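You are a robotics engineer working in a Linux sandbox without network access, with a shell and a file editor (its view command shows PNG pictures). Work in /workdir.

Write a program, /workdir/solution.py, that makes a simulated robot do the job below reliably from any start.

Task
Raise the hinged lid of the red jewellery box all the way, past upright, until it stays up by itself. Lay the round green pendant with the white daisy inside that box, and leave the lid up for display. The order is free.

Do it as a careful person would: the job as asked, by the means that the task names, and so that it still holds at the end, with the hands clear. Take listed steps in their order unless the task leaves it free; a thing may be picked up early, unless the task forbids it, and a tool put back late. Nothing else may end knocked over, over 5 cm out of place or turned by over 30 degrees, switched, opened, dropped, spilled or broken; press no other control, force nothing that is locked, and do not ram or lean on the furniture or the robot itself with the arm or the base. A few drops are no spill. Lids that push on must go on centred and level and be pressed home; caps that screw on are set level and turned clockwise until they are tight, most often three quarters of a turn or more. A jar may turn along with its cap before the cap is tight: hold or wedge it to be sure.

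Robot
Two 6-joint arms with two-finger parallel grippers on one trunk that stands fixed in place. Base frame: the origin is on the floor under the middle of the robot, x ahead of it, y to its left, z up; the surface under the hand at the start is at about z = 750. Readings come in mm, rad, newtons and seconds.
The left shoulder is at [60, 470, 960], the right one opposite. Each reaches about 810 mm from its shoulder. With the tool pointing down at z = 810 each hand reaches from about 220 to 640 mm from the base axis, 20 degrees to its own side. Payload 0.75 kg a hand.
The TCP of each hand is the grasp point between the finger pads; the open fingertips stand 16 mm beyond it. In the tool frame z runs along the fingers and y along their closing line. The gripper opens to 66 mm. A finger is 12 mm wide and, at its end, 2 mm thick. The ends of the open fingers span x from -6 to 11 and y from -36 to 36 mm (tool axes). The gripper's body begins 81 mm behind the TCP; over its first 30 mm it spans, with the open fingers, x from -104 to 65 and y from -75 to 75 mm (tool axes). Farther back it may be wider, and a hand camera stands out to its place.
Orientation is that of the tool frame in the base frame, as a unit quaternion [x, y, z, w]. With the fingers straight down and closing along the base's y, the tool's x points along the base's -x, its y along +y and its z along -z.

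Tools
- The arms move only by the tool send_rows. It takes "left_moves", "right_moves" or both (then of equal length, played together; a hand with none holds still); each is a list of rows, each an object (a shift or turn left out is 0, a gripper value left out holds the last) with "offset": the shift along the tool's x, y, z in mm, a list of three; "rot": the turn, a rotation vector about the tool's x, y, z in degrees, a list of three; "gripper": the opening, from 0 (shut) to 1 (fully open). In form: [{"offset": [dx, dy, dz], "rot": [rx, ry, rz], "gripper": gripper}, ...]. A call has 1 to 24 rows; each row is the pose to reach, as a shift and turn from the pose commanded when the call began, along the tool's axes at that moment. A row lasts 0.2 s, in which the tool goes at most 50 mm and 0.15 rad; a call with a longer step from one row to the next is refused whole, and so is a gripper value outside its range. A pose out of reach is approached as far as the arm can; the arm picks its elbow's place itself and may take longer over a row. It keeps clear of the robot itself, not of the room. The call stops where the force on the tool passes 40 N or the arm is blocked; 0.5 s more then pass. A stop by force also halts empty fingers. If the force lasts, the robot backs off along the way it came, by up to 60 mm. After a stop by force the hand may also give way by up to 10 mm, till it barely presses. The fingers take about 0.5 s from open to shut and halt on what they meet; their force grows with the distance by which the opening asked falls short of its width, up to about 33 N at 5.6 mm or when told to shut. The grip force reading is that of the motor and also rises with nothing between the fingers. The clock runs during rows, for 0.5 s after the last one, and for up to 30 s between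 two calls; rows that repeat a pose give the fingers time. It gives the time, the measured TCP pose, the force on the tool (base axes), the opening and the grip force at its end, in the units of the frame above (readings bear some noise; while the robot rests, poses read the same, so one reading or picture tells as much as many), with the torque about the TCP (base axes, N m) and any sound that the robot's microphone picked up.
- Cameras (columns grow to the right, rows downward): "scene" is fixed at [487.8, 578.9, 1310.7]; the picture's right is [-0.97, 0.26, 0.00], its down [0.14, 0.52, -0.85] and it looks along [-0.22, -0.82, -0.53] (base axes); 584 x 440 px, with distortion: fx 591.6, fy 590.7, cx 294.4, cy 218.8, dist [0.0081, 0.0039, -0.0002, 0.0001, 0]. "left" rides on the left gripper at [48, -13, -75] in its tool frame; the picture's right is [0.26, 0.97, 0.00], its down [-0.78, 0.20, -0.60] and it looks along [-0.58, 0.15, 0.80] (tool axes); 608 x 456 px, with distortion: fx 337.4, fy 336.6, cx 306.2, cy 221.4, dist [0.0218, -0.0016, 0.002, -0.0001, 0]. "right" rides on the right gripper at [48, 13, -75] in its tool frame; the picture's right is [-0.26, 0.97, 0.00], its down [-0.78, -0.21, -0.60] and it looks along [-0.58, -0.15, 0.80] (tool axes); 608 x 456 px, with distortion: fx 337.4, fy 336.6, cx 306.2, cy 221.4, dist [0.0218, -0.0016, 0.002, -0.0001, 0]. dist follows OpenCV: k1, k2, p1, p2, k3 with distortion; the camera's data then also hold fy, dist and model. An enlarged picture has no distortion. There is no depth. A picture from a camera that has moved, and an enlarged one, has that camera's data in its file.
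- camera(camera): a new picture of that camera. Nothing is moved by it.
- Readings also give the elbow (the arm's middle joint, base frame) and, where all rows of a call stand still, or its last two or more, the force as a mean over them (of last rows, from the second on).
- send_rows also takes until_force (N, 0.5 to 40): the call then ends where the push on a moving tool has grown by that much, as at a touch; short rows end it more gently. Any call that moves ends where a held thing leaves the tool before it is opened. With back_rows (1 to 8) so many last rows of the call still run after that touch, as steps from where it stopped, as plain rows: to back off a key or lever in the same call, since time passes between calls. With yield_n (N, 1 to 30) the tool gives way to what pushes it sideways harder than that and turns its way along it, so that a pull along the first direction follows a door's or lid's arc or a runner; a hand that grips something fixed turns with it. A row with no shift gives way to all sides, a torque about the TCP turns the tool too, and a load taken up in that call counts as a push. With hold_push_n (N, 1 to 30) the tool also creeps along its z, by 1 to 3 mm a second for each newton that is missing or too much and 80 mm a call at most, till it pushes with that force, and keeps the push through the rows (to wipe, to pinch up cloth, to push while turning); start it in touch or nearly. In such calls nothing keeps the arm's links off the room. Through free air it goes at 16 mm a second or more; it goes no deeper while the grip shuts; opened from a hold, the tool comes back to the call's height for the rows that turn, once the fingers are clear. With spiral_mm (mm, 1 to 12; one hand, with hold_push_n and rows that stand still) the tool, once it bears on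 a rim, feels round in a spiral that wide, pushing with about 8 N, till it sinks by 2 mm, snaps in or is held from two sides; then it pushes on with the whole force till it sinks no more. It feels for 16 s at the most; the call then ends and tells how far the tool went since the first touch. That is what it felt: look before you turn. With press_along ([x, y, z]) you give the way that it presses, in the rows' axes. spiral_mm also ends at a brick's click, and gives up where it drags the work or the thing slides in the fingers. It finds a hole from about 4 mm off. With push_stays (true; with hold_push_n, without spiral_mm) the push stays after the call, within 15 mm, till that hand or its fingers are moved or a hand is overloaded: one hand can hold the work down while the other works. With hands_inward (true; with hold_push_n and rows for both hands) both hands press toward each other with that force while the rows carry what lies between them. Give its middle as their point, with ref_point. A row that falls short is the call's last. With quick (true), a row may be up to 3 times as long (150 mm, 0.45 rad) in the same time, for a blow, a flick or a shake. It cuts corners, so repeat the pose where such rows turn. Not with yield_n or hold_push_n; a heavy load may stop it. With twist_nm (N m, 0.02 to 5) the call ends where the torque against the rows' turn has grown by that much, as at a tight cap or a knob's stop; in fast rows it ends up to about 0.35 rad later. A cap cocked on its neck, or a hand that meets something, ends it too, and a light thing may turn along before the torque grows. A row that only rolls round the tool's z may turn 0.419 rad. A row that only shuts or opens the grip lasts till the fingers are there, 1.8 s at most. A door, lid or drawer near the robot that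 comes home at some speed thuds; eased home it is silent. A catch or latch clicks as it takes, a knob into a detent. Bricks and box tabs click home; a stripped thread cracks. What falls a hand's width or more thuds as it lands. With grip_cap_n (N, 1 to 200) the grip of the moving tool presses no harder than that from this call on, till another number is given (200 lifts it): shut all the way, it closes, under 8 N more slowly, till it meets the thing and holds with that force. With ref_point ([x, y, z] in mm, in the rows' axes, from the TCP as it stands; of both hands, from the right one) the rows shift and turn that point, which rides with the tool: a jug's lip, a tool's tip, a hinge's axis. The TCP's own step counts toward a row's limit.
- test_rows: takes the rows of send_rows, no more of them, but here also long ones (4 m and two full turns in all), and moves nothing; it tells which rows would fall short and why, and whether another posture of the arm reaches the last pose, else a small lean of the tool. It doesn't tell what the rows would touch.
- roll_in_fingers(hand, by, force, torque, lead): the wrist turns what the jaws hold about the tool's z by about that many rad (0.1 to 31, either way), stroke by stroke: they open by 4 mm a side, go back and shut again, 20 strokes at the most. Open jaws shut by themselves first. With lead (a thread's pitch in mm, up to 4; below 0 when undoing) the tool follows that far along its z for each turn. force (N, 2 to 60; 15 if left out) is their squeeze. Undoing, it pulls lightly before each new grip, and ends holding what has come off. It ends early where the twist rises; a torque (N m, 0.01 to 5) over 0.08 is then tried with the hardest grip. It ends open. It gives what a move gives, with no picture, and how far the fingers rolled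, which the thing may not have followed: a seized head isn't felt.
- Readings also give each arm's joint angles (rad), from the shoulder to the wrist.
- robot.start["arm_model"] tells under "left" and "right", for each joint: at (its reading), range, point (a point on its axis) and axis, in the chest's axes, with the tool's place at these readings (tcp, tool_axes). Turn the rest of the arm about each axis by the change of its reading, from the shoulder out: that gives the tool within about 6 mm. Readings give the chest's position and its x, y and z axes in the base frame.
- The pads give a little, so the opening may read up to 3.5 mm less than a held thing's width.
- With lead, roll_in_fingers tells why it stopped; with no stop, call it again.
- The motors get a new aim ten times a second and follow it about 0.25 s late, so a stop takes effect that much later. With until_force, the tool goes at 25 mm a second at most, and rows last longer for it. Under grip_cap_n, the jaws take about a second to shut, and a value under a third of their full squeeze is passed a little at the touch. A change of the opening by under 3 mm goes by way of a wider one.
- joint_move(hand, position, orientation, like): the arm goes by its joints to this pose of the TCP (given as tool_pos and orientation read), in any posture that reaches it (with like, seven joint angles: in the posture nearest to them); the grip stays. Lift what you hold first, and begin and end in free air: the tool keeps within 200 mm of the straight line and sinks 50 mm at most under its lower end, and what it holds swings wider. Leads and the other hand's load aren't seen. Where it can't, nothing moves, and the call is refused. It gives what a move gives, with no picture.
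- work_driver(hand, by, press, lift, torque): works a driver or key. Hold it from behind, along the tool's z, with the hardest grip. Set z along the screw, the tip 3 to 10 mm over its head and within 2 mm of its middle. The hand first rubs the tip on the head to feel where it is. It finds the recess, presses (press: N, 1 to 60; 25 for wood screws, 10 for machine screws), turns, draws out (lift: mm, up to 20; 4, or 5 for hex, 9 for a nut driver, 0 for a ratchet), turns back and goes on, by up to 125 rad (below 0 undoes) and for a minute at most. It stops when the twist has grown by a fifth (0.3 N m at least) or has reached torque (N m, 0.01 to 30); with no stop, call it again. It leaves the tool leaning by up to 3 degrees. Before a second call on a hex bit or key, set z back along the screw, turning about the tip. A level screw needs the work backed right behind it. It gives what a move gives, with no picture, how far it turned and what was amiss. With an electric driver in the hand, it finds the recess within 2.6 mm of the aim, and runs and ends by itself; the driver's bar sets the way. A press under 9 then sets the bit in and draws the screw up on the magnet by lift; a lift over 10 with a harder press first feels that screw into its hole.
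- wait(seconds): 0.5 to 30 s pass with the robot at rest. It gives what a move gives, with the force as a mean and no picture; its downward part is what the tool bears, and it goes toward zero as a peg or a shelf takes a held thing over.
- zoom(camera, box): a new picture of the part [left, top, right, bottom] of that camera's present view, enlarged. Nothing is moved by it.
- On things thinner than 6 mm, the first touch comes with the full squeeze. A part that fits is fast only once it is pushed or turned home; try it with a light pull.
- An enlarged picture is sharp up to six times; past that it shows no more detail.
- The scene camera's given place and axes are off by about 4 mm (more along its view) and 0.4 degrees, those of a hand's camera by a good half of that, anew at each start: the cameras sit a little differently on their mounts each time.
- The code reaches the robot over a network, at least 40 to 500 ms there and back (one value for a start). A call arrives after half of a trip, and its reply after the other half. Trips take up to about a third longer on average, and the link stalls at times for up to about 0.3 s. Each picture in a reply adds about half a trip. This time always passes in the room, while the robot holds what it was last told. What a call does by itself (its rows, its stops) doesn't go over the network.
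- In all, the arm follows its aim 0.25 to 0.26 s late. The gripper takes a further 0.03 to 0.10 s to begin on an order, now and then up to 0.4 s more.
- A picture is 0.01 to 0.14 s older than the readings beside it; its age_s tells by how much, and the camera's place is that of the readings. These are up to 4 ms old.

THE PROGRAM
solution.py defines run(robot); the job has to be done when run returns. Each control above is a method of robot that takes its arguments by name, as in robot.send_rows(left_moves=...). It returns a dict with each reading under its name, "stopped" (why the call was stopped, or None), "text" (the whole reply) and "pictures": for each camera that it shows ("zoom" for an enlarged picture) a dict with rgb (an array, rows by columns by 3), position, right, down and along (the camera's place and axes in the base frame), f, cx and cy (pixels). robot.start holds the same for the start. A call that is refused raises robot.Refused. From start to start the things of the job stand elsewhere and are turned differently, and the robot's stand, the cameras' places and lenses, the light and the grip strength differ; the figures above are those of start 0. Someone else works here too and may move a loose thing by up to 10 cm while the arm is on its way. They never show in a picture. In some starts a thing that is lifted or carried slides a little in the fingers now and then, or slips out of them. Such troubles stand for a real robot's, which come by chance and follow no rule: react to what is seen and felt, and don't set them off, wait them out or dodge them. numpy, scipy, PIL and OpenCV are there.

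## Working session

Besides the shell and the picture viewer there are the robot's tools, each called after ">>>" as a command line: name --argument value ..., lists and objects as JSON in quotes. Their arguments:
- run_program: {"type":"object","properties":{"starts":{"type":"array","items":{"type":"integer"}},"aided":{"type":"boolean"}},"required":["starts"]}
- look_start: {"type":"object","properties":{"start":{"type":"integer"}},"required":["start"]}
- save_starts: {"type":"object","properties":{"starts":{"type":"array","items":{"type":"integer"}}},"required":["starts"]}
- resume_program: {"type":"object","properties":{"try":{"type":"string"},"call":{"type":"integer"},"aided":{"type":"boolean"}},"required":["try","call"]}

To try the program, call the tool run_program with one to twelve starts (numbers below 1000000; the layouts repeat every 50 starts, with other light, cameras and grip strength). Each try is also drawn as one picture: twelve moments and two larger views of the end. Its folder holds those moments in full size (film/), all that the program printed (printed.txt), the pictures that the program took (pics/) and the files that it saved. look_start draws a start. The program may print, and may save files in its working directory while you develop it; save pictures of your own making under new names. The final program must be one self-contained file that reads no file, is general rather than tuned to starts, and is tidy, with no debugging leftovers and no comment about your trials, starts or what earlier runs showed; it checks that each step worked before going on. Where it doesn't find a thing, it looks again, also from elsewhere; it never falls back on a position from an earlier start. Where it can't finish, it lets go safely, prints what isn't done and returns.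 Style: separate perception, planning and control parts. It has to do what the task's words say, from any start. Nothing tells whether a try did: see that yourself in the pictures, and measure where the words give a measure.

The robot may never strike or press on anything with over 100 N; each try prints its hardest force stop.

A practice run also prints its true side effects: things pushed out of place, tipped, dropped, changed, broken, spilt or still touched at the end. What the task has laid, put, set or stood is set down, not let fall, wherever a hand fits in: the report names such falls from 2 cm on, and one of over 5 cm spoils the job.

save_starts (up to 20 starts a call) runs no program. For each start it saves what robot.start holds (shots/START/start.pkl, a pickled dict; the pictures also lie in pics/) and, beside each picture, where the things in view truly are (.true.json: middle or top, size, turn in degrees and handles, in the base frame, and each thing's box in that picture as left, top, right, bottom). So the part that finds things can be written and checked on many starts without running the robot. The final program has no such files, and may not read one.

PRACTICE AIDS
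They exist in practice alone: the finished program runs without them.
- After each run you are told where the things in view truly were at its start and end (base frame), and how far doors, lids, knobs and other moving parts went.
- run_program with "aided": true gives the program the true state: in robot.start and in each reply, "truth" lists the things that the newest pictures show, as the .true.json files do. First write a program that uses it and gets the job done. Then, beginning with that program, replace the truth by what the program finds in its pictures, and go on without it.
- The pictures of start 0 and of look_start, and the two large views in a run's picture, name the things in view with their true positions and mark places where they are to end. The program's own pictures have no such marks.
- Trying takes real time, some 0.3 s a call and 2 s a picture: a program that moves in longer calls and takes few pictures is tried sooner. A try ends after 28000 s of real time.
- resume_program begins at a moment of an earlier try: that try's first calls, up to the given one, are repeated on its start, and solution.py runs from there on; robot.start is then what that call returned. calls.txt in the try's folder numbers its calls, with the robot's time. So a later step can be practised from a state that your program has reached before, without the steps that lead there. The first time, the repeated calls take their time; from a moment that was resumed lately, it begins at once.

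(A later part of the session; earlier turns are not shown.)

```bash
cd /workdir && wc -l src/*.py && cat src/a_head.py src/d_plan.py
```

```text
  135 src/a_head.py
  286 src/b2_find.py
  245 src/b_see.py
   53 src/c_kin.py
  373 src/d_plan.py
  174 src/e_arm.py
  386 src/f_job.py
 1652 total
"""Open the red jewellery box and lay the green daisy pendant inside it.

The scene camera says roughly where the box and the pendant are. Each hand
then measures its own true pose from their outlines in its camera, pinches the
lid's brass tab and swings it over, and carries the pendant by its rim.

Units are mm and degrees; joint angles are in rad. A pose is a 4 x 4 matrix.
"""
from collections import namedtuple
from functools import lru_cache, partial
from itertools import product

import cv2
import numpy as np
from scipy.optimize import least_squares
from scipy.spatial.transform import Rotation

# --------------------------------------------------------------------------
# Shapes and geometry
# --------------------------------------------------------------------------

TABLE_Z = 750.0
SIDE = {"left": 1, "right": -1}
BASE_PLATE = ((-200, -620, 760), (180, 620, 835))

# Box frame: origin under its middle, x from the tab to the hinge, z up.
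BODY = ((-50, -55, 0), (50, 55, 34))
LID = ((-50, -55, 34), (50, 55, 42))
TAB = ((-61.5, -12, 36), (-50, 12, 39))
HINGE = np.array([51.0, 0.0, 34.0])
INSIDE_HALF = np.array([42.0, 47.0])
FLOOR_HEIGHT = 5.0
RIM_HEIGHT = 34.0
EDGE_RADIUS = 1.5
LID_STOP = 105.0

PENDANT_RADIUS = 24.0
PENDANT_THICKNESS = 3.0

# Tool frame: the middle between the ends of the fingers.
FINGERTIP = np.array([3.3, 0.0, 16.0])
FINGERTIP_HALF_WIDTH = 6.0
FULL_GAP = 66.0
HAND_CAMERA = np.array([48.0, 0.0, -75.0])

UP = np.array([0.0, 0.0, 1.0])

inverse = np.linalg.inv


class Failure(Exception):
    """A step that cannot be completed."""


def first(options):
    """The first option that is something, or None."""
    return next(filter(None, options), None)


def pose(rotation, position):
    matrix = np.eye(4)
    matrix[:3, :3] = rotation
    matrix[:3, 3] = position
    return matrix


def turn(vector):
    """Rotation matrix of a rotation vector in degrees."""
    return cv2.Rodrigues(np.radians(np.asarray(vector, float)))[0]


def turn_vector(rotation):
    return Rotation.from_matrix(rotation).as_rotvec(degrees=True)


def apply(transform, points):
    return np.asarray(points, float) @ transform[:3, :3].T + transform[:3, 3]


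def shifted(transform, shift):
    return pose(transform[:3, :3], transform[:3, 3] + shift)


def at_height(transform, z):
    return shifted(transform, [0, 0, z - transform[2, 3]])


def nudged(transform, change):
    """The pose shifted by change[:3] and turned in place by change[3:]."""
    return pose(turn(change[3:]) @ transform[:3, :3], transform[:3, 3] + change[:3])


def difference(goal, start):
    """The change that nudges start onto goal."""
    return np.r_[goal[:3, 3] - start[:3, 3], turn_vector(goal[:3, :3] @ start[:3, :3].T)]


def unit(vectors):
    return vectors / (np.linalg.norm(vectors, axis=-1, keepdims=True) + 1e-12)


def circle(radius):
    angles = np.radians(np.arange(0, 360, 15))
    return radius * np.column_stack([np.cos(angles), np.sin(angles), 0 * angles])


def corners(block, inset=0.0):
    low, high = np.add(block[0], inset), np.subtract(block[1], inset)
    return np.array(np.meshgrid(*zip(low, high))).reshape(3, -1).T


def box_pose(x, y, yaw, z=TABLE_Z):
    return pose(turn([0, 0, yaw]), [x, y, z])


def yaw_of(box):
    return np.degrees(np.arctan2(box[1, 0], box[0, 0]))


def tilt_of(normal):
    return np.degrees(np.arctan2(np.hypot(*normal[:2]), normal[2]))


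def ground_height(box, point):
    """The height above the table of the surface under a point: the box's floor, or none."""
    inside = (np.abs(apply(inverse(box), point)[:2]) < INSIDE_HALF).all()
    return FLOOR_HEIGHT if inside else 0.0


def lid_pose(angle):
    """Takes points of the shut lid to their place at this angle (box frame)."""
    rotation = turn([0, angle, 0])
    return pose(rotation, HINGE - rotation @ HINGE)


MAX_STRETCH = 578.0
EASY_STRETCH = 555.0
OVER_TABLE = 16.0
OVER_RIM = RIM_HEIGHT + 7
HOVER = 10.0
TAB_GAP = 44.0
RELEASE_GAP = 2 * PENDANT_RADIUS + 4
CARRY_GRIP = 20.0
PIVOT_GRIP = 6.0
PULL = 65.0
SEARCH_PLACES = ((240, 0), (260, 200), (460, 250), (500, 50))  # x, and y to the hand's own side
BOX_LEANS = (20, 25)
TABLE_LEANS = (0, 10, -10, 20, -20, 30)
STEEP_LEANS = (45, 40)
TURN_OVER = 70
ENTRY_SPOT = np.array([-100.0, 0.0, OVER_RIM - HOVER])
PINCH = FINGERTIP - [0, 0, 4]
PINCH_SPOT = np.array([-59.0, 0.0, 37.5])
PUSH_SPOT = np.array([-34.0, 0.0, 30.0])

Grasp = namedtuple("Grasp", "yaw lean room")
Placing = namedtuple("Placing", "spot yaw lean in_box")  # in the box frame
Transfer = namedtuple("Transfer", "grasp placing")


class World:
    """What is known so far; the pendant's place is the middle of its underside."""

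    def __init__(self):
        self.box = None
        self.lid_angle = 0.0
        self.pendant = None
        self.pendant_normal = UP
        self.face_up = True
        self.dropped_at = None
        self.particular = True
        self.clutter = np.zeros((0, 3))
        self.missed_yaws = []

    def note_pendant(self, upper_face):
        self.pendant = upper_face.middle - PENDANT_THICKNESS * upper_face.normal
        self.pendant_normal, self.face_up = upper_face.normal, upper_face.painted

    def within_box(self, point):
        return ground_height(self.box, point) > 0

    @property
    def pendant_is_flat(self):
        """Whether it lies on the table or the box's floor, not on or against a wall."""
        return self.pendant[2] < self.box[2, 3] + ground_height(self.box, self.pendant) + 6

    @property
    def pendant_leans(self):
        return not self.pendant_is_flat and tilt_of(self.pendant_normal) > 12

    @property
    def needs_turning(self):
        return self.particular and not self.face_up

    @property
    def pendant_is_laid(self):
        """Whether it lies in the box: flat and face up, unless that was given up."""
        neat = self.pendant_is_flat and self.face_up
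        return self.within_box(self.pendant) and (neat or not self.particular)

    @property
    def grip_place(self):
        """Where the fingertips go: past the middle of a pendant that a wall
        bears, and a little away from that wall."""
        if self.pendant_is_flat:
            return self.pendant
        return self.pendant + self.pendant_normal * [5, 5, 0] - 3 * UP

    def approach_gap(self, foot):
        """How wide the fingers open to stand around the pendant at a place."""
        return 2 * PENDANT_RADIUS + (7 if self.within_box(foot) else 14)

    def room(self, tool, gap=FULL_GAP):
        """The hand's distance from the box and from the robot's base plate.
        The lid and the plate are given a wider berth."""
        points = apply(tool, hand_points(gap))
        plate = distance_to_block(points, BASE_PLATE).min() - 6
        if self.box is None:
            return plate
        points = apply(inverse(self.box), points)
        inside = np.maximum((INSIDE_HALF - np.abs(points[:, :2])).min(1), 0)
        walls = np.hypot(distance_to_block(points, BODY), inside)
        points = apply(inverse(lid_pose(self.lid_angle)), points)
        lid = np.minimum(distance_to_block(points, LID), distance_to_block(points, TAB))
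        return min(walls.min(), lid.min() / 2, plate)

    def room_for_load(self, tool):
        """The same for a hand with the pendant, which is to pass clutter only high up."""
        ring = apply(tool, FINGERTIP) + circle(PENDANT_RADIUS + 3)
        walls = distance_to_block(apply(inverse(self.box), ring), BODY).min()
        clutter = self.clutter_distance(ring) - 5 if ring[0, 2] < TABLE_Z + RIM_HEIGHT else np.inf
        return min(self.room(tool, RELEASE_GAP), walls, clutter)

    def clutter_distance(self, points):
        offsets = self.clutter[:, None, :2] - np.atleast_2d(points)[:, :2]
        return np.linalg.norm(offsets, axis=2).min(initial=1000)


def hand_pose(point, yaw, lean, grip=FINGERTIP):
    """The tool's pose with its grip point at a place. The fingers point down
    and lean towards the heading yaw; their closing line is level."""
    rotation = turn([0, 0, yaw]) @ turn([0, 180 - lean, 0])
    return pose(rotation, point - rotation @ grip)


def rim_pose(foot, yaw, lean):
    """The tool's pose around the pendant whose underside is centred on foot.
    A leaning hand takes the rim nearer to the lower corner of its fingertips."""
    aside = 0.12 * lean
    lift = (FINGERTIP_HALF_WIDTH - abs(aside)) * abs(np.sin(np.radians(lean)))
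    return hand_pose(np.add(foot, [0, 0, lift]), yaw, lean, FINGERTIP + [aside, 0, 0])


def laying_pose(placing):
    return rim_pose(placing.spot, placing.yaw, placing.lean)


def entry_pose(placing):
    """Where the hand pauses with the pendant, before the middle of the box's front wall."""
    return rim_pose(ENTRY_SPOT, placing.yaw / 2, placing.lean)


def tipping_arc(goal, facing):
    """Poses, ending at goal, that tip a held pendant about its lower edge until
    the painted side, which looks along facing at first, looks up."""
    slant = np.arctan2(facing @ forward_of(goal), facing[2])
    angles = np.linspace(abs(slant), 0, int(abs(np.degrees(slant)) / 10) + 1)
    back = np.sign(slant) * PENDANT_RADIUS * (np.cos(angles) - 1)
    return [backed_off(goal, *step) for step in zip(back, PENDANT_RADIUS * np.sin(angles))]


def tab_pose(box, angle, leans, spot=PINCH_SPOT):
    """The tool's pose while it pinches the tab with the lid at this angle."""
    lean = np.interp(angle, [0, 70, LID_STOP], leans)
    return box @ hand_pose(apply(lid_pose(angle), spot), 0, lean, PINCH)


def push_pose(box, angle, lean):
    """The tool's pose with its fingertips on the inside of the lid at this angle."""
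    return box @ hand_pose(apply(lid_pose(angle), PUSH_SPOT), 0, lean)


def parking_pose(hand):
    return hand_pose([280, SIDE[hand] * 400, TABLE_Z + 210], -SIDE[hand] * 20, 5)


def lowest_tip(tool):
    return apply(tool, FINGERTIP)[2] - FINGERTIP_HALF_WIDTH * abs(tool[2, 0])


def forward_of(tool):
    return unit(np.cross(tool[:3, 1], UP))


def backed_off(tool, back, up):
    """The pose drawn back against its heading and raised."""
    return shifted(tool, up * UP - back * forward_of(tool))


@lru_cache
def hand_points(gap):
    """Points that stand for the hand's bulk, in the tool frame."""
    parts = [finger_hull(gap, -1), finger_hull(gap, 1),
             corners(((-18, -75, -100), (20, 75, -70))),
             corners(((-108, -24, -135), (-58, 24, -91))),
             corners(((38, -26, -100), (66, 26, -70)))]
    one, other = np.triu_indices(8, 1)
    return np.vstack([np.linspace(part[one], part[other], 9).reshape(-1, 3) for part in parts])


def distance_to_block(points, block):
    beyond = np.maximum(np.subtract(block[0], points), np.subtract(points, block[1]))
    return np.linalg.norm(np.maximum(beyond, 0), axis=-1)


def heading(kinematics, point):
    """The direction from the shoulder to a point."""
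    x, y = point[:2] - kinematics.shoulder[:2]
    return np.degrees(np.arctan2(y, x))


def comfortable(kinematics, tool, stretch=MAX_STRETCH):
    """Whether the arm reaches a pose with elbow and wrist both bent."""
    if kinematics.stretch(tool) > stretch:
        return False
    joints = kinematics.solve(tool)
    return joints is not None and joints[4] * np.cos(joints[3]) > 0.2


def plan_view(world, kinematics, target, distance, height=105):
    """A pose from which the hand's camera sees a place on the table, with the
    base plate out of the line of sight."""
    for farther, higher, swing in product(range(0, 400, 25), (0, 60), (0, -25, 25, -50, 50, -75, 75)):
        above = hand_pose([*target[:2], TABLE_Z], heading(kinematics, target) + swing, 12)
        tool = backed_off(above, distance + farther, height + higher)
        if (apply(tool, HAND_CAMERA)[0] > BASE_PLATE[1][0] + 70 and world.room(tool, FULL_GAP) > 12
                and comfortable(kinematics, tool, EASY_STRETCH)):
            return tool
    raise Failure(f"there is no view of {np.round(target)}")


def plan_swing(world, kinematics):
    """The hand's leans at the start, middle and end of the lid's arc, or None."""
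    for stretch, shut, up in product((EASY_STRETCH, MAX_STRETCH), (30, 15, 0), range(25, 51, 5)):
        leans = (shut, max(shut + 15, up), up)
        path = [tab_pose(world.box, angle, leans) for angle in (0, 50, LID_STOP + 5)]
        points = apply(backed_off(path[0], 15, 0), hand_points(TAB_GAP))
        if (distance_to_block(points, BASE_PLATE).min() > 8
                and all(comfortable(kinematics, tool, stretch) for tool in path)):
            return leans
    return None


def plan_grasp(world, kinematics, foot, lean, near_yaw=None, normal=UP):
    """The roomiest way to stand around the pendant at a place, or None.
    A pendant that leans is taken across its level diameter."""
    straight, gap = heading(kinematics, foot), world.approach_gap(foot)
    options = []
    for yaw in straight + np.arange(-100, 101, 10):
        tool = rim_pose(foot, yaw, lean)
        skew = abs(normal @ tool[:3, 1])
        if kinematics.stretch(tool) > MAX_STRETCH or skew > 0.25:
            continue
        room = world.room(tool, gap)
        tips = apply(tool, FINGERTIP + [[0, gap / 2, 0], [0, -gap / 2, 0]])
        score = (min(room, 15) + min(world.clutter_distance(tips), 20) / 2 - 20 * skew
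                 - 0.02 * abs(yaw - (straight if near_yaw is None else near_yaw))
                 - 3 * sum(abs(yaw - missed) < 15 for missed in world.missed_yaws))
        options.append((score, Grasp(yaw, lean, room)))
    for _, grasp in sorted(options, reverse=True):
        if grasp.room > 2 and comfortable(kinematics, rim_pose(foot, grasp.yaw, lean)):
            return grasp
    return None


def plan_picks(world, kinematics, leans):
    """The ways to take the pendant where it is, the best first."""
    grasps = [plan_grasp(world, kinematics, world.grip_place, lean, normal=world.pendant_normal)
              for lean in leans]
    return sorted(filter(None, grasps), key=lambda grasp: 0.1 * abs(grasp.lean) - min(grasp.room, 10))


def plan_placing(world, kinematics, lean):
    """The roomiest way to set the pendant on the box's floor, or None."""
    straight = heading(kinematics, world.box[:3, 3]) - yaw_of(world.box)
    options = []
    for yaw, x, y in product(range(-60, 61, 10), range(0, 9, 2), range(-8, 9, 4)):
        spot = (x, y, FLOOR_HEIGHT)
        tool = world.box @ rim_pose(spot, yaw, lean)
        if abs(yaw - straight) < 70 and kinematics.stretch(tool) <= MAX_STRETCH:
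            room = world.room(tool, RELEASE_GAP)
            if room > 3:
                options.append((room - 0.01 * abs(yaw - straight), spot, yaw))
    for _, spot, yaw in sorted(options, reverse=True):
        placing = Placing(spot, yaw, lean, True)
        if all(comfortable(kinematics, world.box @ way(placing)) for way in (entry_pose, laying_pose)):
            return placing
    return None


def plan_delivery(world, kinematics):
    """How one hand brings the pendant straight to its place in the box, or None."""
    inside = world.within_box(world.pendant)
    if (world.pendant_leans and not inside) or world.needs_turning:
        return None
    for lean in BOX_LEANS:
        grasps = plan_picks(world, kinematics, TABLE_LEANS if world.pendant_leans else [lean])
        if grasps and (grasps[0].room > 5 or not world.pendant_is_flat):
            placing = plan_placing(world, kinematics, lean)
            if placing:
                return Transfer(grasps[0], placing)
    return None


def bare_spots(world):
    """Places on the table (box frame), those near the pendant and clear of clutter first."""
    def cost(spot):
        place = apply(world.box, spot)
        return np.linalg.norm(place - world.pendant) - 10 * min(world.clutter_distance(place), 55)

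    spots = np.mgrid[-230:-20:15, -270:271:15, 0:1].reshape(3, -1).T
    return sorted(spots[(distance_to_block(spots, BODY) > 2 * PENDANT_RADIUS)
                        & (distance_to_block(apply(world.box, spots), BASE_PLATE) > 90)], key=cost)


def plan_table_placing(world, kinematics, grasp, lean, suits=lambda place: True):
    """The transfer that sets the pendant on the first bare place that suits, or None."""
    for spot in bare_spots(world):
        place = apply(world.box, spot)
        release = plan_grasp(world, kinematics, place, lean, grasp.yaw)
        if release and release.room > 10 and suits(place):
            return Transfer(grasp, Placing(spot, release.yaw - yaw_of(world.box), lean, False))
    return None


def plan_turn_over(world, kinematics):
    """How one hand stands a face-down pendant on its edge, to tip it face up; or None."""
    grasps = plan_picks(world, kinematics, STEEP_LEANS) if world.needs_turning else []
    return first(plan_table_placing(world, kinematics, grasp, grasp.lean - TURN_OVER)
                 for grasp in grasps)


def plan_relay(world, giver, takers):
    """How one hand brings the pendant to a place from which a hand can go on, or None."""
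    if world.needs_turning:
        ways = list(product(takers, STEEP_LEANS))
    else:
        ways = first([(taker, lean) for taker in takers if plan_placing(world, taker, lean)]
                     for lean in BOX_LEANS)

    def handy(place):
        around = place + [[12, 12, 0], [12, -12, 0], [-12, 12, 0], [-12, -12, 0]]
        return any(all(plan_grasp(world, taker, foot, lean) for foot in around)
                   for taker, lean in ways)

    return ways and first(plan_table_placing(world, giver, grasp, grasp.lean, handy)
                          for grasp in plan_picks(world, giver, TABLE_LEANS))


def plan_pull(world, kinematics):
    """The shut hand's pose with its tips on the front of a pendant that lies
    too near the base plate to be gripped, or None."""
    if distance_to_block(world.pendant, BASE_PLATE) > PULL:
        return None
    spot = world.pendant + [PENDANT_RADIUS - 10, 0, PENDANT_THICKNESS]
    straight = heading(kinematics, spot)
    options = []
    for swing, lean in product(range(-120, 121, 10), (10, 20, 30, 40)):
        room = world.room(rim_pose(spot, straight + swing, lean), 0)
        options.append((min(room, 12) - 0.02 * (abs(swing) + lean), room, swing, lean))
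    for _, room, swing, lean in sorted(options, reverse=True):
        tool = rim_pose(spot, straight + swing, lean)
        if room > -3 and all(comfortable(kinematics, shifted(tool, [x, 0, 0])) for x in (0, PULL)):
            return tool
    return None


def plan_route(start, goal, levels, room, margin):
    """Poses that lead from start to goal above the lowest of these levels that
    leaves room. Where the straight way is tight, the hand turns after or
    before it shifts."""
    needed = min(margin, room(start) - 1, room(goal) - 1)

    def free(one, other):
        change = difference(other, one)
        return all(room(nudged(one, part * change)) >= needed for part in np.linspace(0, 1, 25))

    for level in levels:
        up, down = (at_height(tool, max(level, tool[2, 3])) for tool in (start, goal))
        for middle in (down, pose(up[:3, :3], down[:3, 3]), pose(down[:3, :3], up[:3, 3])):
            if free(up, middle) and free(middle, down):
                return [up, middle, down, goal]
    return [up, down, goal]


def plan_carry(world, start, goal):
    """Poses that bring the held pendant just above a pose, never higher than need be."""
    def with_tips_at(tool, z):
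        return shifted(tool, (z - lowest_tip(tool)) * UP)

    table = world.box[2, 3]
    crossing = world.within_box(apply(start, FINGERTIP)) != world.within_box(apply(goal, FINGERTIP))
    lifted = max(world.grip_place[2] + 7, table + (OVER_RIM if crossing else OVER_TABLE))
    above = with_tips_at(goal, max(lifted, lowest_tip(goal) + HOVER))
    levels = [with_tips_at(start, max(lifted, table + z))[2, 3] for z in (0, OVER_RIM, 100, 140)]
    return plan_route(start, above, levels, world.room_for_load, 5) + [shifted(goal, HOVER * UP)]
```

```bash
cd /workdir && cat src/e_arm.py src/c_kin.py dev/trace.py dev/build.sh dev/mkdrop.py
```

```text
# --------------------------------------------------------------------------
# Control
# --------------------------------------------------------------------------

def joint_lag(joints, direction):
    """How far each soft joint rests from its command, by gravity and friction,
    after moving in a direction (-1 to 1)."""
    shoulder = np.degrees(joints[1])
    sag = np.array([0, 0.75 + 0.02 * shoulder, 0.4, 0, 0.1, 0])
    friction = np.array([0.15, 0.88 + 0.007 * shoulder, 0.4, 0.15, 0.22, 0.15])
    return np.radians(sag - friction * direction)


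class Arm:
    """Moves one hand to true poses and takes its pictures."""

    ROW_TIME = 0.2
    MAX_ROWS = 24

    def __init__(self, robot, hand):
        self.robot, self.hand = robot, hand
        self.kinematics = Kinematics(robot.start, hand)
        self.read(robot.start)
        self.home = self.kinematics.forward(self.joints)
        view = View(robot.start["pictures"][hand])
        self.nominal_mount = inverse(self.home) @ view.pose
        mount, self.mount_score = measure_mount(view, self.nominal_mount)
        self.eye = HandEye(self.kinematics, mount)
        self.command = self.joints.copy()
        self.command_known = False

    def read(self, reply):
        self.joints = np.array(reply[f"{self.hand}_joint angles"])[Kinematics.JOINTS]
        self.gap = reply[f"{self.hand}_finger_gap"]
        self.stopped = reply["stopped"]
        self.reply = reply  #DEV

    @property
    def tool(self):
        return self.eye.tool(self.joints)

    @property
    def tip(self):
        return apply(self.tool, FINGERTIP)

    def look(self):
        """A new picture from this hand, with the fingers marked as hidden."""
        view = View(self.robot.camera(camera=self.hand)["pictures"][self.hand])
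        joints = self.kinematics.solve(view.pose @ inverse(self.nominal_mount), self.joints)
        if joints is not None:
            self.joints = joints
        if self.mount_score < 0.8 and self.gap > FULL_GAP - 0.5:
            mount, score = measure_mount(view, self.nominal_mount)
            if score > self.mount_score:
                self.eye.mount, self.mount_score = mount, score
        for side in (-1, 1):
            view.hidden |= view.region(finger_hull(self.gap, side), self.eye.mount, 3)
        keep(self, view)
        return view

    def solve(self, tool, seed):
        joints = self.eye.joints_for(tool, seed)
        if joints is None:
            raise Failure(f"the {self.hand} hand cannot reach {np.round(tool[:3, 3])}")
        return joints

    def jump(self, tool):
        """Goes through free air by the robot's own joint move."""
        goal = self.solve(tool, self.kinematics.rest)
        command = goal - joint_lag(goal, np.clip((goal - self.joints) / 0.01, -1, 1))
        aim = self.kinematics.forward(command)
        self.read(self.robot.joint_move(
            hand=self.hand, position=aim[:3, 3].tolist(),
            orientation=Rotation.from_matrix(aim[:3, :3]).as_quat().tolist(),
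            like=np.insert(command, 2, 0).tolist()))
        self.note_command(command, absolute=True)
        trace("jump", self.hand, self.tip, difference(tool, self.tool), self.stopped)

    def note_command(self, command, absolute=False):
        """Rows count from the last command, which a stop or a shortfall leaves uncertain."""
        expected = self.kinematics.forward(command + joint_lag(command, 0))
        miss = difference(expected, self.kinematics.forward(self.joints))
        problem = self.stopped
        if np.linalg.norm(miss[:3]) > 30 or np.linalg.norm(miss[3:]) > 6:
            problem = problem or f"the {self.hand} hand fell short of its way"
        self.command = self.joints.copy() if problem else command
        self.command_known = not problem and (absolute or self.command_known)
        if problem:
            trace("STOP", self.tip, self.gap, self.reply[self.hand + "_contact_force"], miss, self.stopped or self.reply["text"][:400].replace("\n", " "))
            raise Failure(problem)

    def send(self, commands, gap=None, **options):
        """Plays joint commands, one a row, and lets the arm come to rest."""
        j0, c0 = self.joints.copy(), self.command.copy()  #DEV
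        commands = commands + commands[-1:] * 2
        for index in range(0, len(commands), self.MAX_ROWS):
            batch = commands[index:index + self.MAX_ROWS]
            origin = inverse(self.kinematics.forward(self.command))
            rows = []
            for command in batch:
                step = origin @ self.kinematics.forward(command)
                rows.append({"offset": step[:3, 3].tolist(),
                             "rot": turn_vector(step[:3, :3]).tolist()})
                if gap is not None:
                    rows[-1]["gripper"] = float(np.clip(gap / FULL_GAP, 0, 1))
            self.read(self.robot.send_rows(**{f"{self.hand}_moves": rows}, **options))
            self.note_command(batch[-1])
        lagdata(self, j0, c0, commands)  #DEV

    def steps(self, start, end):
        """Joint commands from start to end, none too long for one row."""
        change = difference(self.kinematics.forward(end), self.kinematics.forward(start))
        count = int(max(np.linalg.norm(change[:3]) / 45, np.linalg.norm(change[3:]) / 7.5)) + 1
        return list(np.linspace(start, end, count + 1)[1:])

    def follow(self, poses, speeds, gap=None):
        """Goes along straight lines through true poses, at one speed (mm/s) or one for each."""
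        joints, last = self.joints, self.tool
        lag = self.joints - self.command
        commands = []
        for goal, speed in zip(poses, np.broadcast_to(speeds, len(poses))):
            change = difference(goal, last)
            rows = max(np.linalg.norm(change[:3]) / (speed * self.ROW_TIME),
                       np.linalg.norm(change[3:]) / 6.5) - 1e-3
            for part in np.linspace(0, 1, int(np.ceil(rows)) + 1)[1:]:
                target = self.solve(nudged(last, part * change), joints)
                lag = np.clip(lag - 12 * (target - joints),
                              joint_lag(target, 1), joint_lag(target, -1))
                commands += self.steps(commands[-1] if commands else self.command, target - lag)
                joints = target
            last = goal
        self.send(commands or [self.command], gap)
        trace("follow", self.hand, self.tip, difference(last, self.tool), self.gap, self.reply[self.hand + "_contact_force"], self.kinematics.stretch(self.tool))

    def settle(self, goal, tolerance=1.2):
        """Nudges the joints that friction has left short of a true pose."""
        for _ in range(5):
            if np.linalg.norm(apply(goal, FINGERTIP) - self.tip) < tolerance:
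                return
            target = self.solve(goal, self.joints)
            error = target - self.joints
            lag = self.joints - self.command
            lag = np.where(error > 0, np.minimum(lag, joint_lag(target, 1)),
                           np.maximum(lag, joint_lag(target, -1)))
            command = np.where(np.abs(error) > 0.0013, target - lag, self.command)
            self.send(self.steps(self.command, command))
            trace("settle", self.hand, self.tip, difference(goal, self.tool))

    def relax(self):
        """Takes most of the strain off the shoulder and elbow, without moving the hand."""
        slack = self.joints - joint_lag(self.joints, 0)
        self.send(self.steps(self.command, self.command + (slack - self.command) * [0, 0.7, 0.7, 0, 0, 0]))
        trace("relax", self.hand, self.tip, self.reply[self.hand + "_contact_force"])

    def touch_down(self, goal):
        """Lowers the hand to a pose, and on in small steps until it sinks no more."""
        self.follow([shifted(goal, [0, 0, -0.5])], 20)
        for _ in range(4):
            height = self.tip[2]
            lower = self.solve(shifted(self.tool, [0, 0, -1.7]), self.joints)
            self.send([self.command + lower - self.joints])
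            trace("probe", self.hand, self.tip, difference(goal, self.tool), self.reply[self.hand + "_contact_force"])
            if self.tip[2] > height - 0.8 and self.tool[2, 3] < goal[2, 3] + 1.5:
                break
        self.relax()

    def set_gap(self, gap, force=200, rows=1):
        self.send([self.command] * rows, gap, grip_cap_n=force)
        trace("gap", self.hand, self.tip, self.gap, self.reply[self.hand + "_grasp_force"], self.reply[self.hand + "_contact_force"])

    def holds(self, width):
        return width - 4 < self.gap < width + 1.5


# --------------------------------------------------------------------------
# Planning
# --------------------------------------------------------------------------

class Kinematics:
    """One arm's six moving joints."""

    JOINTS = [0, 1, 3, 4, 5, 6]

    def __init__(self, start, hand):
        model = start["arm_model"][hand]
        chest = pose(np.transpose(start["chest axes"]), start["chest position"])
        self.rest = np.array(model["at"])[self.JOINTS]
        self.limits = np.array(model["range"])[self.JOINTS]
        self.points = apply(chest, model["point"])[self.JOINTS]
        self.axes = unit(np.array(model["axis"])[self.JOINTS] @ chest[:3, :3].T)
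        tool = chest @ pose(np.transpose(model["tool_axes"]), model["tcp"])
        self.tool = pose(Rotation.from_matrix(tool[:3, :3]).as_matrix(), tool[:3, 3])
        self.shoulder = self.points[1]
        self.wrist_in_tool = apply(inverse(self.tool), self.points[4])

    def chain(self, joints):
        """The tool's pose, and each joint's axis and place."""
        link, axes, places = np.eye(4), [], []
        for axis, point, angle in zip(self.axes, self.points, joints - self.rest):
            axes.append(link[:3, :3] @ axis)
            places.append(apply(link, point))
            rotation = cv2.Rodrigues(axis * angle)[0]
            link = link @ pose(rotation, point - rotation @ point)
        return link @ self.tool, np.array(axes), np.array(places)

    def forward(self, joints):
        return self.chain(joints)[0]

    def solve(self, goal, seed=None):
        """The joint angles near the seed that reach a pose, or None."""
        joints = np.array(self.rest if seed is None else seed, float)
        for _ in range(40):
            tool, axes, places = self.chain(joints)
            error = difference(goal, tool)
            if np.abs(error).max() < 0.01:
                inside = (joints > self.limits[:, 0] + 0.1) & (joints < self.limits[:, 1] - 0.1)
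                return joints if inside.all() else None
            jacobian = np.vstack([np.cross(axes, tool[:3, 3] - places).T, np.degrees(axes).T])
            step = np.linalg.solve(jacobian.T @ jacobian + np.eye(6), jacobian.T @ error)
            joints += step * min(1.0, 0.3 / np.abs(step).max())
        return None

    def stretch(self, tool):
        """The distance from shoulder to wrist with the tool at this pose."""
        return np.linalg.norm(apply(tool, self.wrist_in_tool) - self.shoulder)


import pickle, copy
_kept=[0]
def trace(*a):
    def f(x):
        if isinstance(x,(np.ndarray,list,tuple)): return '['+' '.join('%.1f'%v for v in np.ravel(x))+']'
        if isinstance(x,(float,np.floating)): return '%.2f'%x
        return '' if x is None else str(x)
    open('trace.txt','a').write(' '.join(f(x) for x in a)+'\n')
def keep(arm,view):
    v=copy.copy(view); v.rgb=view.rgb.astype(np.float16); e=arm.eye
    pickle.dump(dict(view=v.__dict__,hand=arm.hand,joints=arm.joints,gap=arm.gap,kin=arm.kinematics.__dict__,eye={k:x for k,x in e.__dict__.items() if k!='kinematics'}),open('look%02d.pkl'%_kept[0],'wb'))
    trace('look',_kept[0],arm.hand,arm.reply['t'],arm.tip); _kept[0]+=1

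import sys
def lagdata(arm,j0,c0,commands):
    pickle.dump(dict(hand=arm.hand,j0=j0,c0=c0,commands=np.array(commands),j=arm.joints,known=arm.command_known,who=(sys._getframe(2).f_code.co_name,sys._getframe(3).f_code.co_name)),open('lag.pkl','ab'))
cd /workdir; cat src/a_head.py dev/trace.py src/b_see.py src/b2_find.py src/c_kin.py src/d_plan.py src/e_arm.py src/f_job.py > solution.py
import sys,pickle,os
os.system('sh dev/build.sh')
o={round(pickle.load(open(f'shots/{a.split(":")[0]}/start.pkl','rb'))['left_tool_pos'][0]):float(a.split(':')[1]) for a in sys.argv[1:]}
assert len(o)==len(sys.argv)-1
open('solution.py','a').write(f'\nDROPS=1;RANGE=(-22,22);OFFS={o}\n'+open('dev/drop.py').read())
```

```bash
cd /workdir && cat src/f_job.py
```

```text
# --------------------------------------------------------------------------
# The job
# --------------------------------------------------------------------------

class Job:
    """Takes the step that is due, checks it, and recovers when it fails."""

    MAX_STEPS = 50

    def __init__(self, robot):
        self.robot = robot
        self.arms = [Arm(robot, hand) for hand in SIDE]
        self.world = World()
        self.arm = None
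        self.box_measured_by = None
        self.box_lost = True
        self.lid_pushes = 0
        self.picked_at = None
        self.confirmed = False

    def Z(self, X, w=70):  #DEV
        v=View(self.robot.start["pictures"]["scene"]); c=v.pixels(X,v.pose)[0]; c=np.clip(c,[w,w*.75],[583-w,439-w*.75]); self.robot.zoom(camera='scene',box=[int(c[0]-w),int(c[1]-w*.75),int(c[0]+w),int(c[1]+w*.75)])  #DEV

    # Moving about

    def travel(self, goal, arm=None, gap=FULL_GAP):
        """Brings the empty hand to a pose in free air."""
        arm = arm or self.arm
        for _ in range(2):
            if not arm.command_known:
                arm.jump(shifted(arm.tool, [0, 0, 5]))
            far = np.linalg.norm(difference(goal, arm.tool)[:2]) > 120
            levels = TABLE_Z + np.array([100 if far else 0, 100, 140, 190])
            arm.follow(plan_route(arm.tool, goal, levels, self.world.room, 12), 150, gap)
            if np.linalg.norm(difference(goal, arm.tool)[:3]) < 10:
                return
            arm.command_known = False
        raise Failure(f"the {arm.hand} hand did not get to its place")

    def park(self, arm):
        goal = parking_pose(arm.hand)
        if np.linalg.norm(difference(goal, arm.tool)[:3]) > 30:
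            self.travel(goal, arm)

    def use(self, arm):
        """Makes this the working hand; the other one goes aside."""
        if arm is not self.arm:
            self.park(next(other for other in self.arms if other is not arm))
            self.arm = arm

    def nearest_arms(self, point):
        return sorted(self.arms, key=lambda arm: np.linalg.norm(point - arm.kinematics.shoulder))

    # Looking

    def scene_view(self):
        view = View(self.robot.camera(camera="scene")["pictures"]["scene"])
        return view, view.pose

    def hand_view(self, arm, place):
        self.use(arm)
        self.travel(plan_view(self.world, arm.kinematics, place, 90, 170))
        return arm.look(), arm.eye.camera(arm.joints)

    def views(self):
        """Pictures of the table from one place after another, with their cameras' poses."""
        here = self.arm and self.arm.tip
        if self.arm:
            yield self.hand_view(self.arm, here)
        yield self.scene_view()
        for arm in sorted(self.arms, key=lambda arm: arm is self.arm):
            places = [np.array([x, y * SIDE[arm.hand], TABLE_Z]) for x, y in SEARCH_PLACES]
            for place in places if self.box_lost else [self.world.box[:3, 3]] + places:
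                yield self.hand_view(arm, place)
        self.park(self.arm)
        yield self.scene_view()

    def search(self, wanted):
        """Looks for the box or the pendant, and notes the other if that is lost too."""
        world = self.world
        for view, camera in self.views():
            if self.box_lost and (sight := find_box(view, camera)):
                world.box, world.lid_angle = sight.pose, sight.angle
                self.box_lost, self.box_measured_by = False, None
            if world.pendant is None and (seen := find_pendant(view, camera, world.dropped_at)):
                world.note_pendant(Disc(seen.middle(camera), UP, seen.painted))
            if not self.box_lost and (wanted == "box" or world.pendant is not None):
                return
        raise Failure(f"the {wanted} is nowhere to be seen")

    def look_at_box(self, angle_spread=1.0, view=None):
        """Measures the box and its lid from the working hand; returns its shift."""
        arm, world = self.arm, self.world
        view = view or arm.look()
        sight = arm.eye.see_box(view, arm.joints, world.lid_angle, angle_spread)
        if sight is None:
            guess = find_box(view, arm.eye.camera(arm.joints))
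            box, angle = (guess.pose, guess.angle) if guess else (world.box, world.lid_angle)
            arm.eye.expect_box(box, (25, 25, 10))
            sight = arm.eye.see_box(view, arm.joints, angle, 10)
        if sight is None:
            self.box_lost = True
            raise Failure("the box is not where it was")
        shift = np.linalg.norm(difference(sight.pose, world.box))
        world.box, world.lid_angle = sight.pose, sight.angle
        return shift

    def look_at_pendant(self, view=None):
        """Measures the pendant from the working hand; returns its shift."""
        arm, world = self.arm, self.world
        before, world.pendant = world.pendant, None
        face = arm.eye.see_pendant(view or arm.look(), arm.joints, world.dropped_at)
        if face is None:
            raise Failure("the pendant is not where it was")
        world.note_pendant(face)
        return np.linalg.norm(world.pendant - before)

    def inspect_box(self, angle_spread=1.0, distance=100):
        """Measures the box from above, which also gauges the working hand."""
        arm, world = self.arm, self.world
        if self.box_measured_by is not arm:
            arm.eye.expect_box(world.box)
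        self.travel(plan_view(world, arm.kinematics, world.box[:3, 3], distance))
        view = arm.look()
        self.look_at_box(angle_spread, view)
        self.box_measured_by = arm
        return view

    def inspect_pendant(self):
        """Measures the pendant, and what lies around it, from above."""
        arm, world = self.arm, self.world
        self.travel(plan_view(world, arm.kinematics, world.pendant, 60))
        view = arm.look()
        self.look_at_pendant(view)
        camera = arm.eye.camera(arm.joints)
        view.hidden |= box_region(view, camera, world.box, world.lid_angle, 8)
        clutter = find_clutter(view, camera, world.pendant)
        world.clutter = clutter[np.linalg.norm(clutter - world.pendant, axis=1) > PENDANT_RADIUS + 5]

    # Steps

    def reach_for_lid(self):
        """Picks the hand for the lid; returns its leans along the lid's arc."""
        self.use(self.nearest_arms(self.world.box[:3, 3])[0])
        if self.box_measured_by is not self.arm:
            self.inspect_box(1 if self.world.lid_angle < 5 else 6)
        leans = plan_swing(self.world, self.arm.kinematics)
        if leans is None:
            raise Failure("the lid is out of reach")
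        trace("leans", leans, self.world.lid_angle)
        return leans

    def raise_lid(self):
        """Pinches the tab lightly from both sides and follows its arc to the stop."""
        leans = self.reach_for_lid()
        arm, world = self.arm, self.world

        def pinch():
            return tab_pose(world.box, world.lid_angle, leans)

        def check():
            if self.look_at_box(0.3 if world.lid_angle < 3 else 1) > 8:
                raise Failure("the box has moved")

        self.travel(backed_off(pinch(), 22, 22))
        check()
        arm.follow([backed_off(pinch(), 1.5, 0)], 30, TAB_GAP)
        check()
        arm.settle(pinch())
        arm.relax()
        arm.set_gap(0, 2.5, 6)
        if not arm.holds(2 * TAB[1][1]):
            raise Failure("the tab is not between the fingers")
        spot = apply(inverse(world.box @ lid_pose(world.lid_angle)) @ arm.tool, PINCH)
        angles = np.arange(LID_STOP + 2, world.lid_angle, -3)[::-1]
        world.lid_angle, self.box_measured_by = LID_STOP - 10, None
        arm.follow([tab_pose(world.box, angle, leans, spot) for angle in angles], 50)
        arm.set_gap(TAB_GAP)
        arm.follow([backed_off(arm.tool, -2, 16), backed_off(arm.tool, 35, 28)], 30)
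        self.inspect_box(6)

    def push_lid(self):
        """Eases a lid that already stands up back against its stop."""
        lean = max(self.reach_for_lid()[-1], 35)
        arm, world = self.arm, self.world
        self.travel(backed_off(push_pose(world.box, world.lid_angle, lean), 30, 0))
        if self.look_at_box() > 8:
            raise Failure("the box has moved")
        home = push_pose(world.box, LID_STOP + 2, lean)
        arm.follow([home], 20)
        arm.follow([backed_off(home, 35, 0)], 20)
        self.lid_pushes += 1
        self.inspect_box(4)

    def lid_is_up(self):
        """Whether the lid is at its stop. One that was pushed may read a little lower."""
        return self.world.lid_angle > LID_STOP - 2 - 2.5 * min(self.lid_pushes, 2)

    def plan_transfer(self, arms):
        """The first of these arms that can deliver the pendant, else turn it, else relay it."""
        relay = partial(plan_relay, takers=[arm.kinematics for arm in self.arms])
        for plan, arm in product((plan_delivery, plan_turn_over, relay), arms):
            transfer = plan(self.world, arm.kinematics)
            if transfer:
                trace("plan", arm.hand, *transfer.grasp, *transfer.placing)
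                return arm, transfer
        return arms[0], None

    def move_pendant(self):
        """Brings the pendant into the box, or first to a handier place."""
        world = self.world
        arm, _ = self.plan_transfer(self.nearest_arms(world.pendant))
        self.use(arm)
        if self.box_measured_by is not arm:
            self.inspect_box()
        self.inspect_pendant()
        if world.pendant_is_laid:
            return
        _, transfer = self.plan_transfer([arm])
        if transfer is None:
            self.pull_out()
            return
        grasp, placing = transfer
        self.take(grasp)
        if placing.in_box and world.pendant_is_flat:
            placing = self.approach_box(placing)
        self.lay(world.box @ laying_pose(placing))

    def pull_out(self):
        """Slides the pendant away from the base plate with the shut fingertips."""
        arm, world = self.arm, self.world
        press = plan_pull(world, arm.kinematics)
        if press is None:
            raise Failure("the pendant is out of reach")
        self.travel(shifted(press, [35, 0, 25]))
        before = world.pendant
        if self.look_at_pendant() > 10:
            raise Failure("the pendant has moved")
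        press = shifted(press, world.pendant - before)
        arm.set_gap(0)
        arm.follow([shifted(press, shift) for shift in
                    ([0, 0, 5], [0, 0, -4.5], [PULL, 0, -4.5], [PULL, 0, 25])], 20)
        world.pendant = world.pendant + [PULL, 0, 0]

    def take(self, grasp):
        """Brings the fingertips down on both sides of the pendant and grips its rim."""
        arm, world = self.arm, self.world

        def goal():
            return rim_pose(world.grip_place, grasp.yaw, grasp.lean)

        def check():
            if self.look_at_pendant() > 10:
                raise Failure("the pendant has moved")

        gap = world.approach_gap(world.pendant)
        self.travel(backed_off(goal(), 0, 40 if world.pendant_leans else 20), gap=gap)
        check()
        world.missed_yaws.append(grasp.yaw)
        allowance = np.zeros(3)
        for _ in range(3):
            arm.follow([shifted(goal(), allowance + 5.5 * UP)], 25, gap)
            check()
            if world.pendant_is_flat:
                arm.settle(shifted(goal(), allowance + 5 * UP), 2)
                arm.touch_down(shifted(goal(), allowance))
            else:
                arm.settle(goal())
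            check()
            miss = apply(goal(), FINGERTIP) - arm.tip
            trace("miss", miss @ turn([0, 0, grasp.yaw]))
            if (np.abs(miss @ turn([0, 0, grasp.yaw])) < [2.5, 4.5, 2]).all():
                break
            allowance += miss * [0.5, 0.5, 0]
            arm.follow([shifted(arm.tool, 12 * UP)], 25)
        else:
            raise Failure("the fingers did not come down around the pendant")
        arm.set_gap(0, CARRY_GRIP, 4)
        self.picked_at = arm.tool
        if not arm.holds(2 * PENDANT_RADIUS):
            raise Failure("the fingers missed the pendant")
        world.missed_yaws.clear()

    def carry(self, goal):
        """Brings the pendant just above a pose."""
        arm = self.arm
        route = plan_carry(self.world, arm.tool, goal)
        arm.follow(route, [60] + [120] * (len(route) - 2) + [60])
        if not arm.holds(2 * PENDANT_RADIUS):
            raise Failure("the pendant slipped out")

    def approach_box(self, placing):
        """Carries the pendant to the box's front and checks the box from there."""
        for _ in range(3):
            self.carry(self.world.box @ entry_pose(placing))
            if self.look_at_box() < 10:
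                return placing
            placing = plan_placing(self.world, self.arm.kinematics, placing.lean)
            if placing is None:
                break
        raise Failure("the box has moved")

    def lay(self, goal):
        """Carries the pendant to a pose and sets it down flat before letting go."""
        arm, world = self.arm, self.world
        facing = world.pendant_normal * (1 if world.face_up else -1)
        facing = goal[:3, :3] @ self.picked_at[:3, :3].T @ facing
        arc = tipping_arc(goal, facing) if facing[2] > -0.6 else [goal]
        self.carry(arc[0])
        arm.settle(at_height(arc[0], arm.tool[2, 3]), 3)
        if len(arc) > 1:
            arm.look()  #DEV
            arm.follow(arc[:1], 25)
            arm.set_gap(0, PIVOT_GRIP)
            arm.look()  #DEV
            arm.follow(arc[:-1], 15)
            arm.look()  #DEV
        arm.touch_down(goal)
        trace("laid", difference(goal, arm.tool))
        arm.look()  #DEV
        if arm.tool[2, 3] > goal[2, 3] + 12:
            raise Failure("something is in the way of setting the pendant down")
        arm.set_gap(RELEASE_GAP)
        self.picked_at = None
        world.note_pendant(Disc(apply(goal, FINGERTIP), UP, facing[2] > -0.6))
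        arm.follow([backed_off(arm.tool, 8, 45)], 30)

    def confirm(self):
        """Looks into the box: the pendant must lie flat on its floor, and the lid be up."""
        world = self.world
        self.look_at_pendant(self.inspect_box(3, 60))
        trace("confirm", apply(inverse(world.box), world.pendant), world.lid_angle)
        self.confirmed = self.lid_is_up() and world.pendant_is_laid

    def step(self):
        world = self.world
        if self.box_lost:
            self.search("box")
        elif world.lid_angle < 88:
            self.raise_lid()
        elif not self.lid_is_up():
            self.push_lid()
        elif world.pendant is None:
            self.search("pendant")
        elif not world.pendant_is_laid:
            self.move_pendant()
        else:
            self.confirm()

    def recover(self):
        """Lets go of what the hand holds, safely, and lifts the hand clear."""
        arm = self.arm
        if self.picked_at is not None and arm.holds(2 * PENDANT_RADIUS):
            self.lay(self.picked_at)
        elif self.picked_at is not None:
            self.picked_at = self.world.pendant = None
            self.world.dropped_at = arm.tip
            arm.look(); self.Z(arm.tip, 80)  #DEV
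        elif 5 < arm.gap < RELEASE_GAP - 1:
            arm.set_gap(arm.gap + 6)
        if arm.tip[2] < TABLE_Z + 160:
            arm.follow([backed_off(arm.tool, 0, max(20, TABLE_Z + 60 - arm.tip[2]))], 50)

    def work(self):
        problems, failed = [], False
        for _ in range(self.MAX_STEPS):
            try:
                if failed and self.arm:
                    self.recover()
                failed = False
                self.step()
            except (Failure, self.robot.Refused) as problem:
                print(problem)
                trace("FAIL", problem)
                problems.append(str(problem))
                failed = True
            if self.confirmed or (failed and problems[-3:] == problems[-1:] * 3):
                break
        if failed and self.arm:
            self.recover()
        self.park(self.arm)
        print("done" if self.confirmed else "NOT DONE")


def run(robot):
    Job(robot).work()
```

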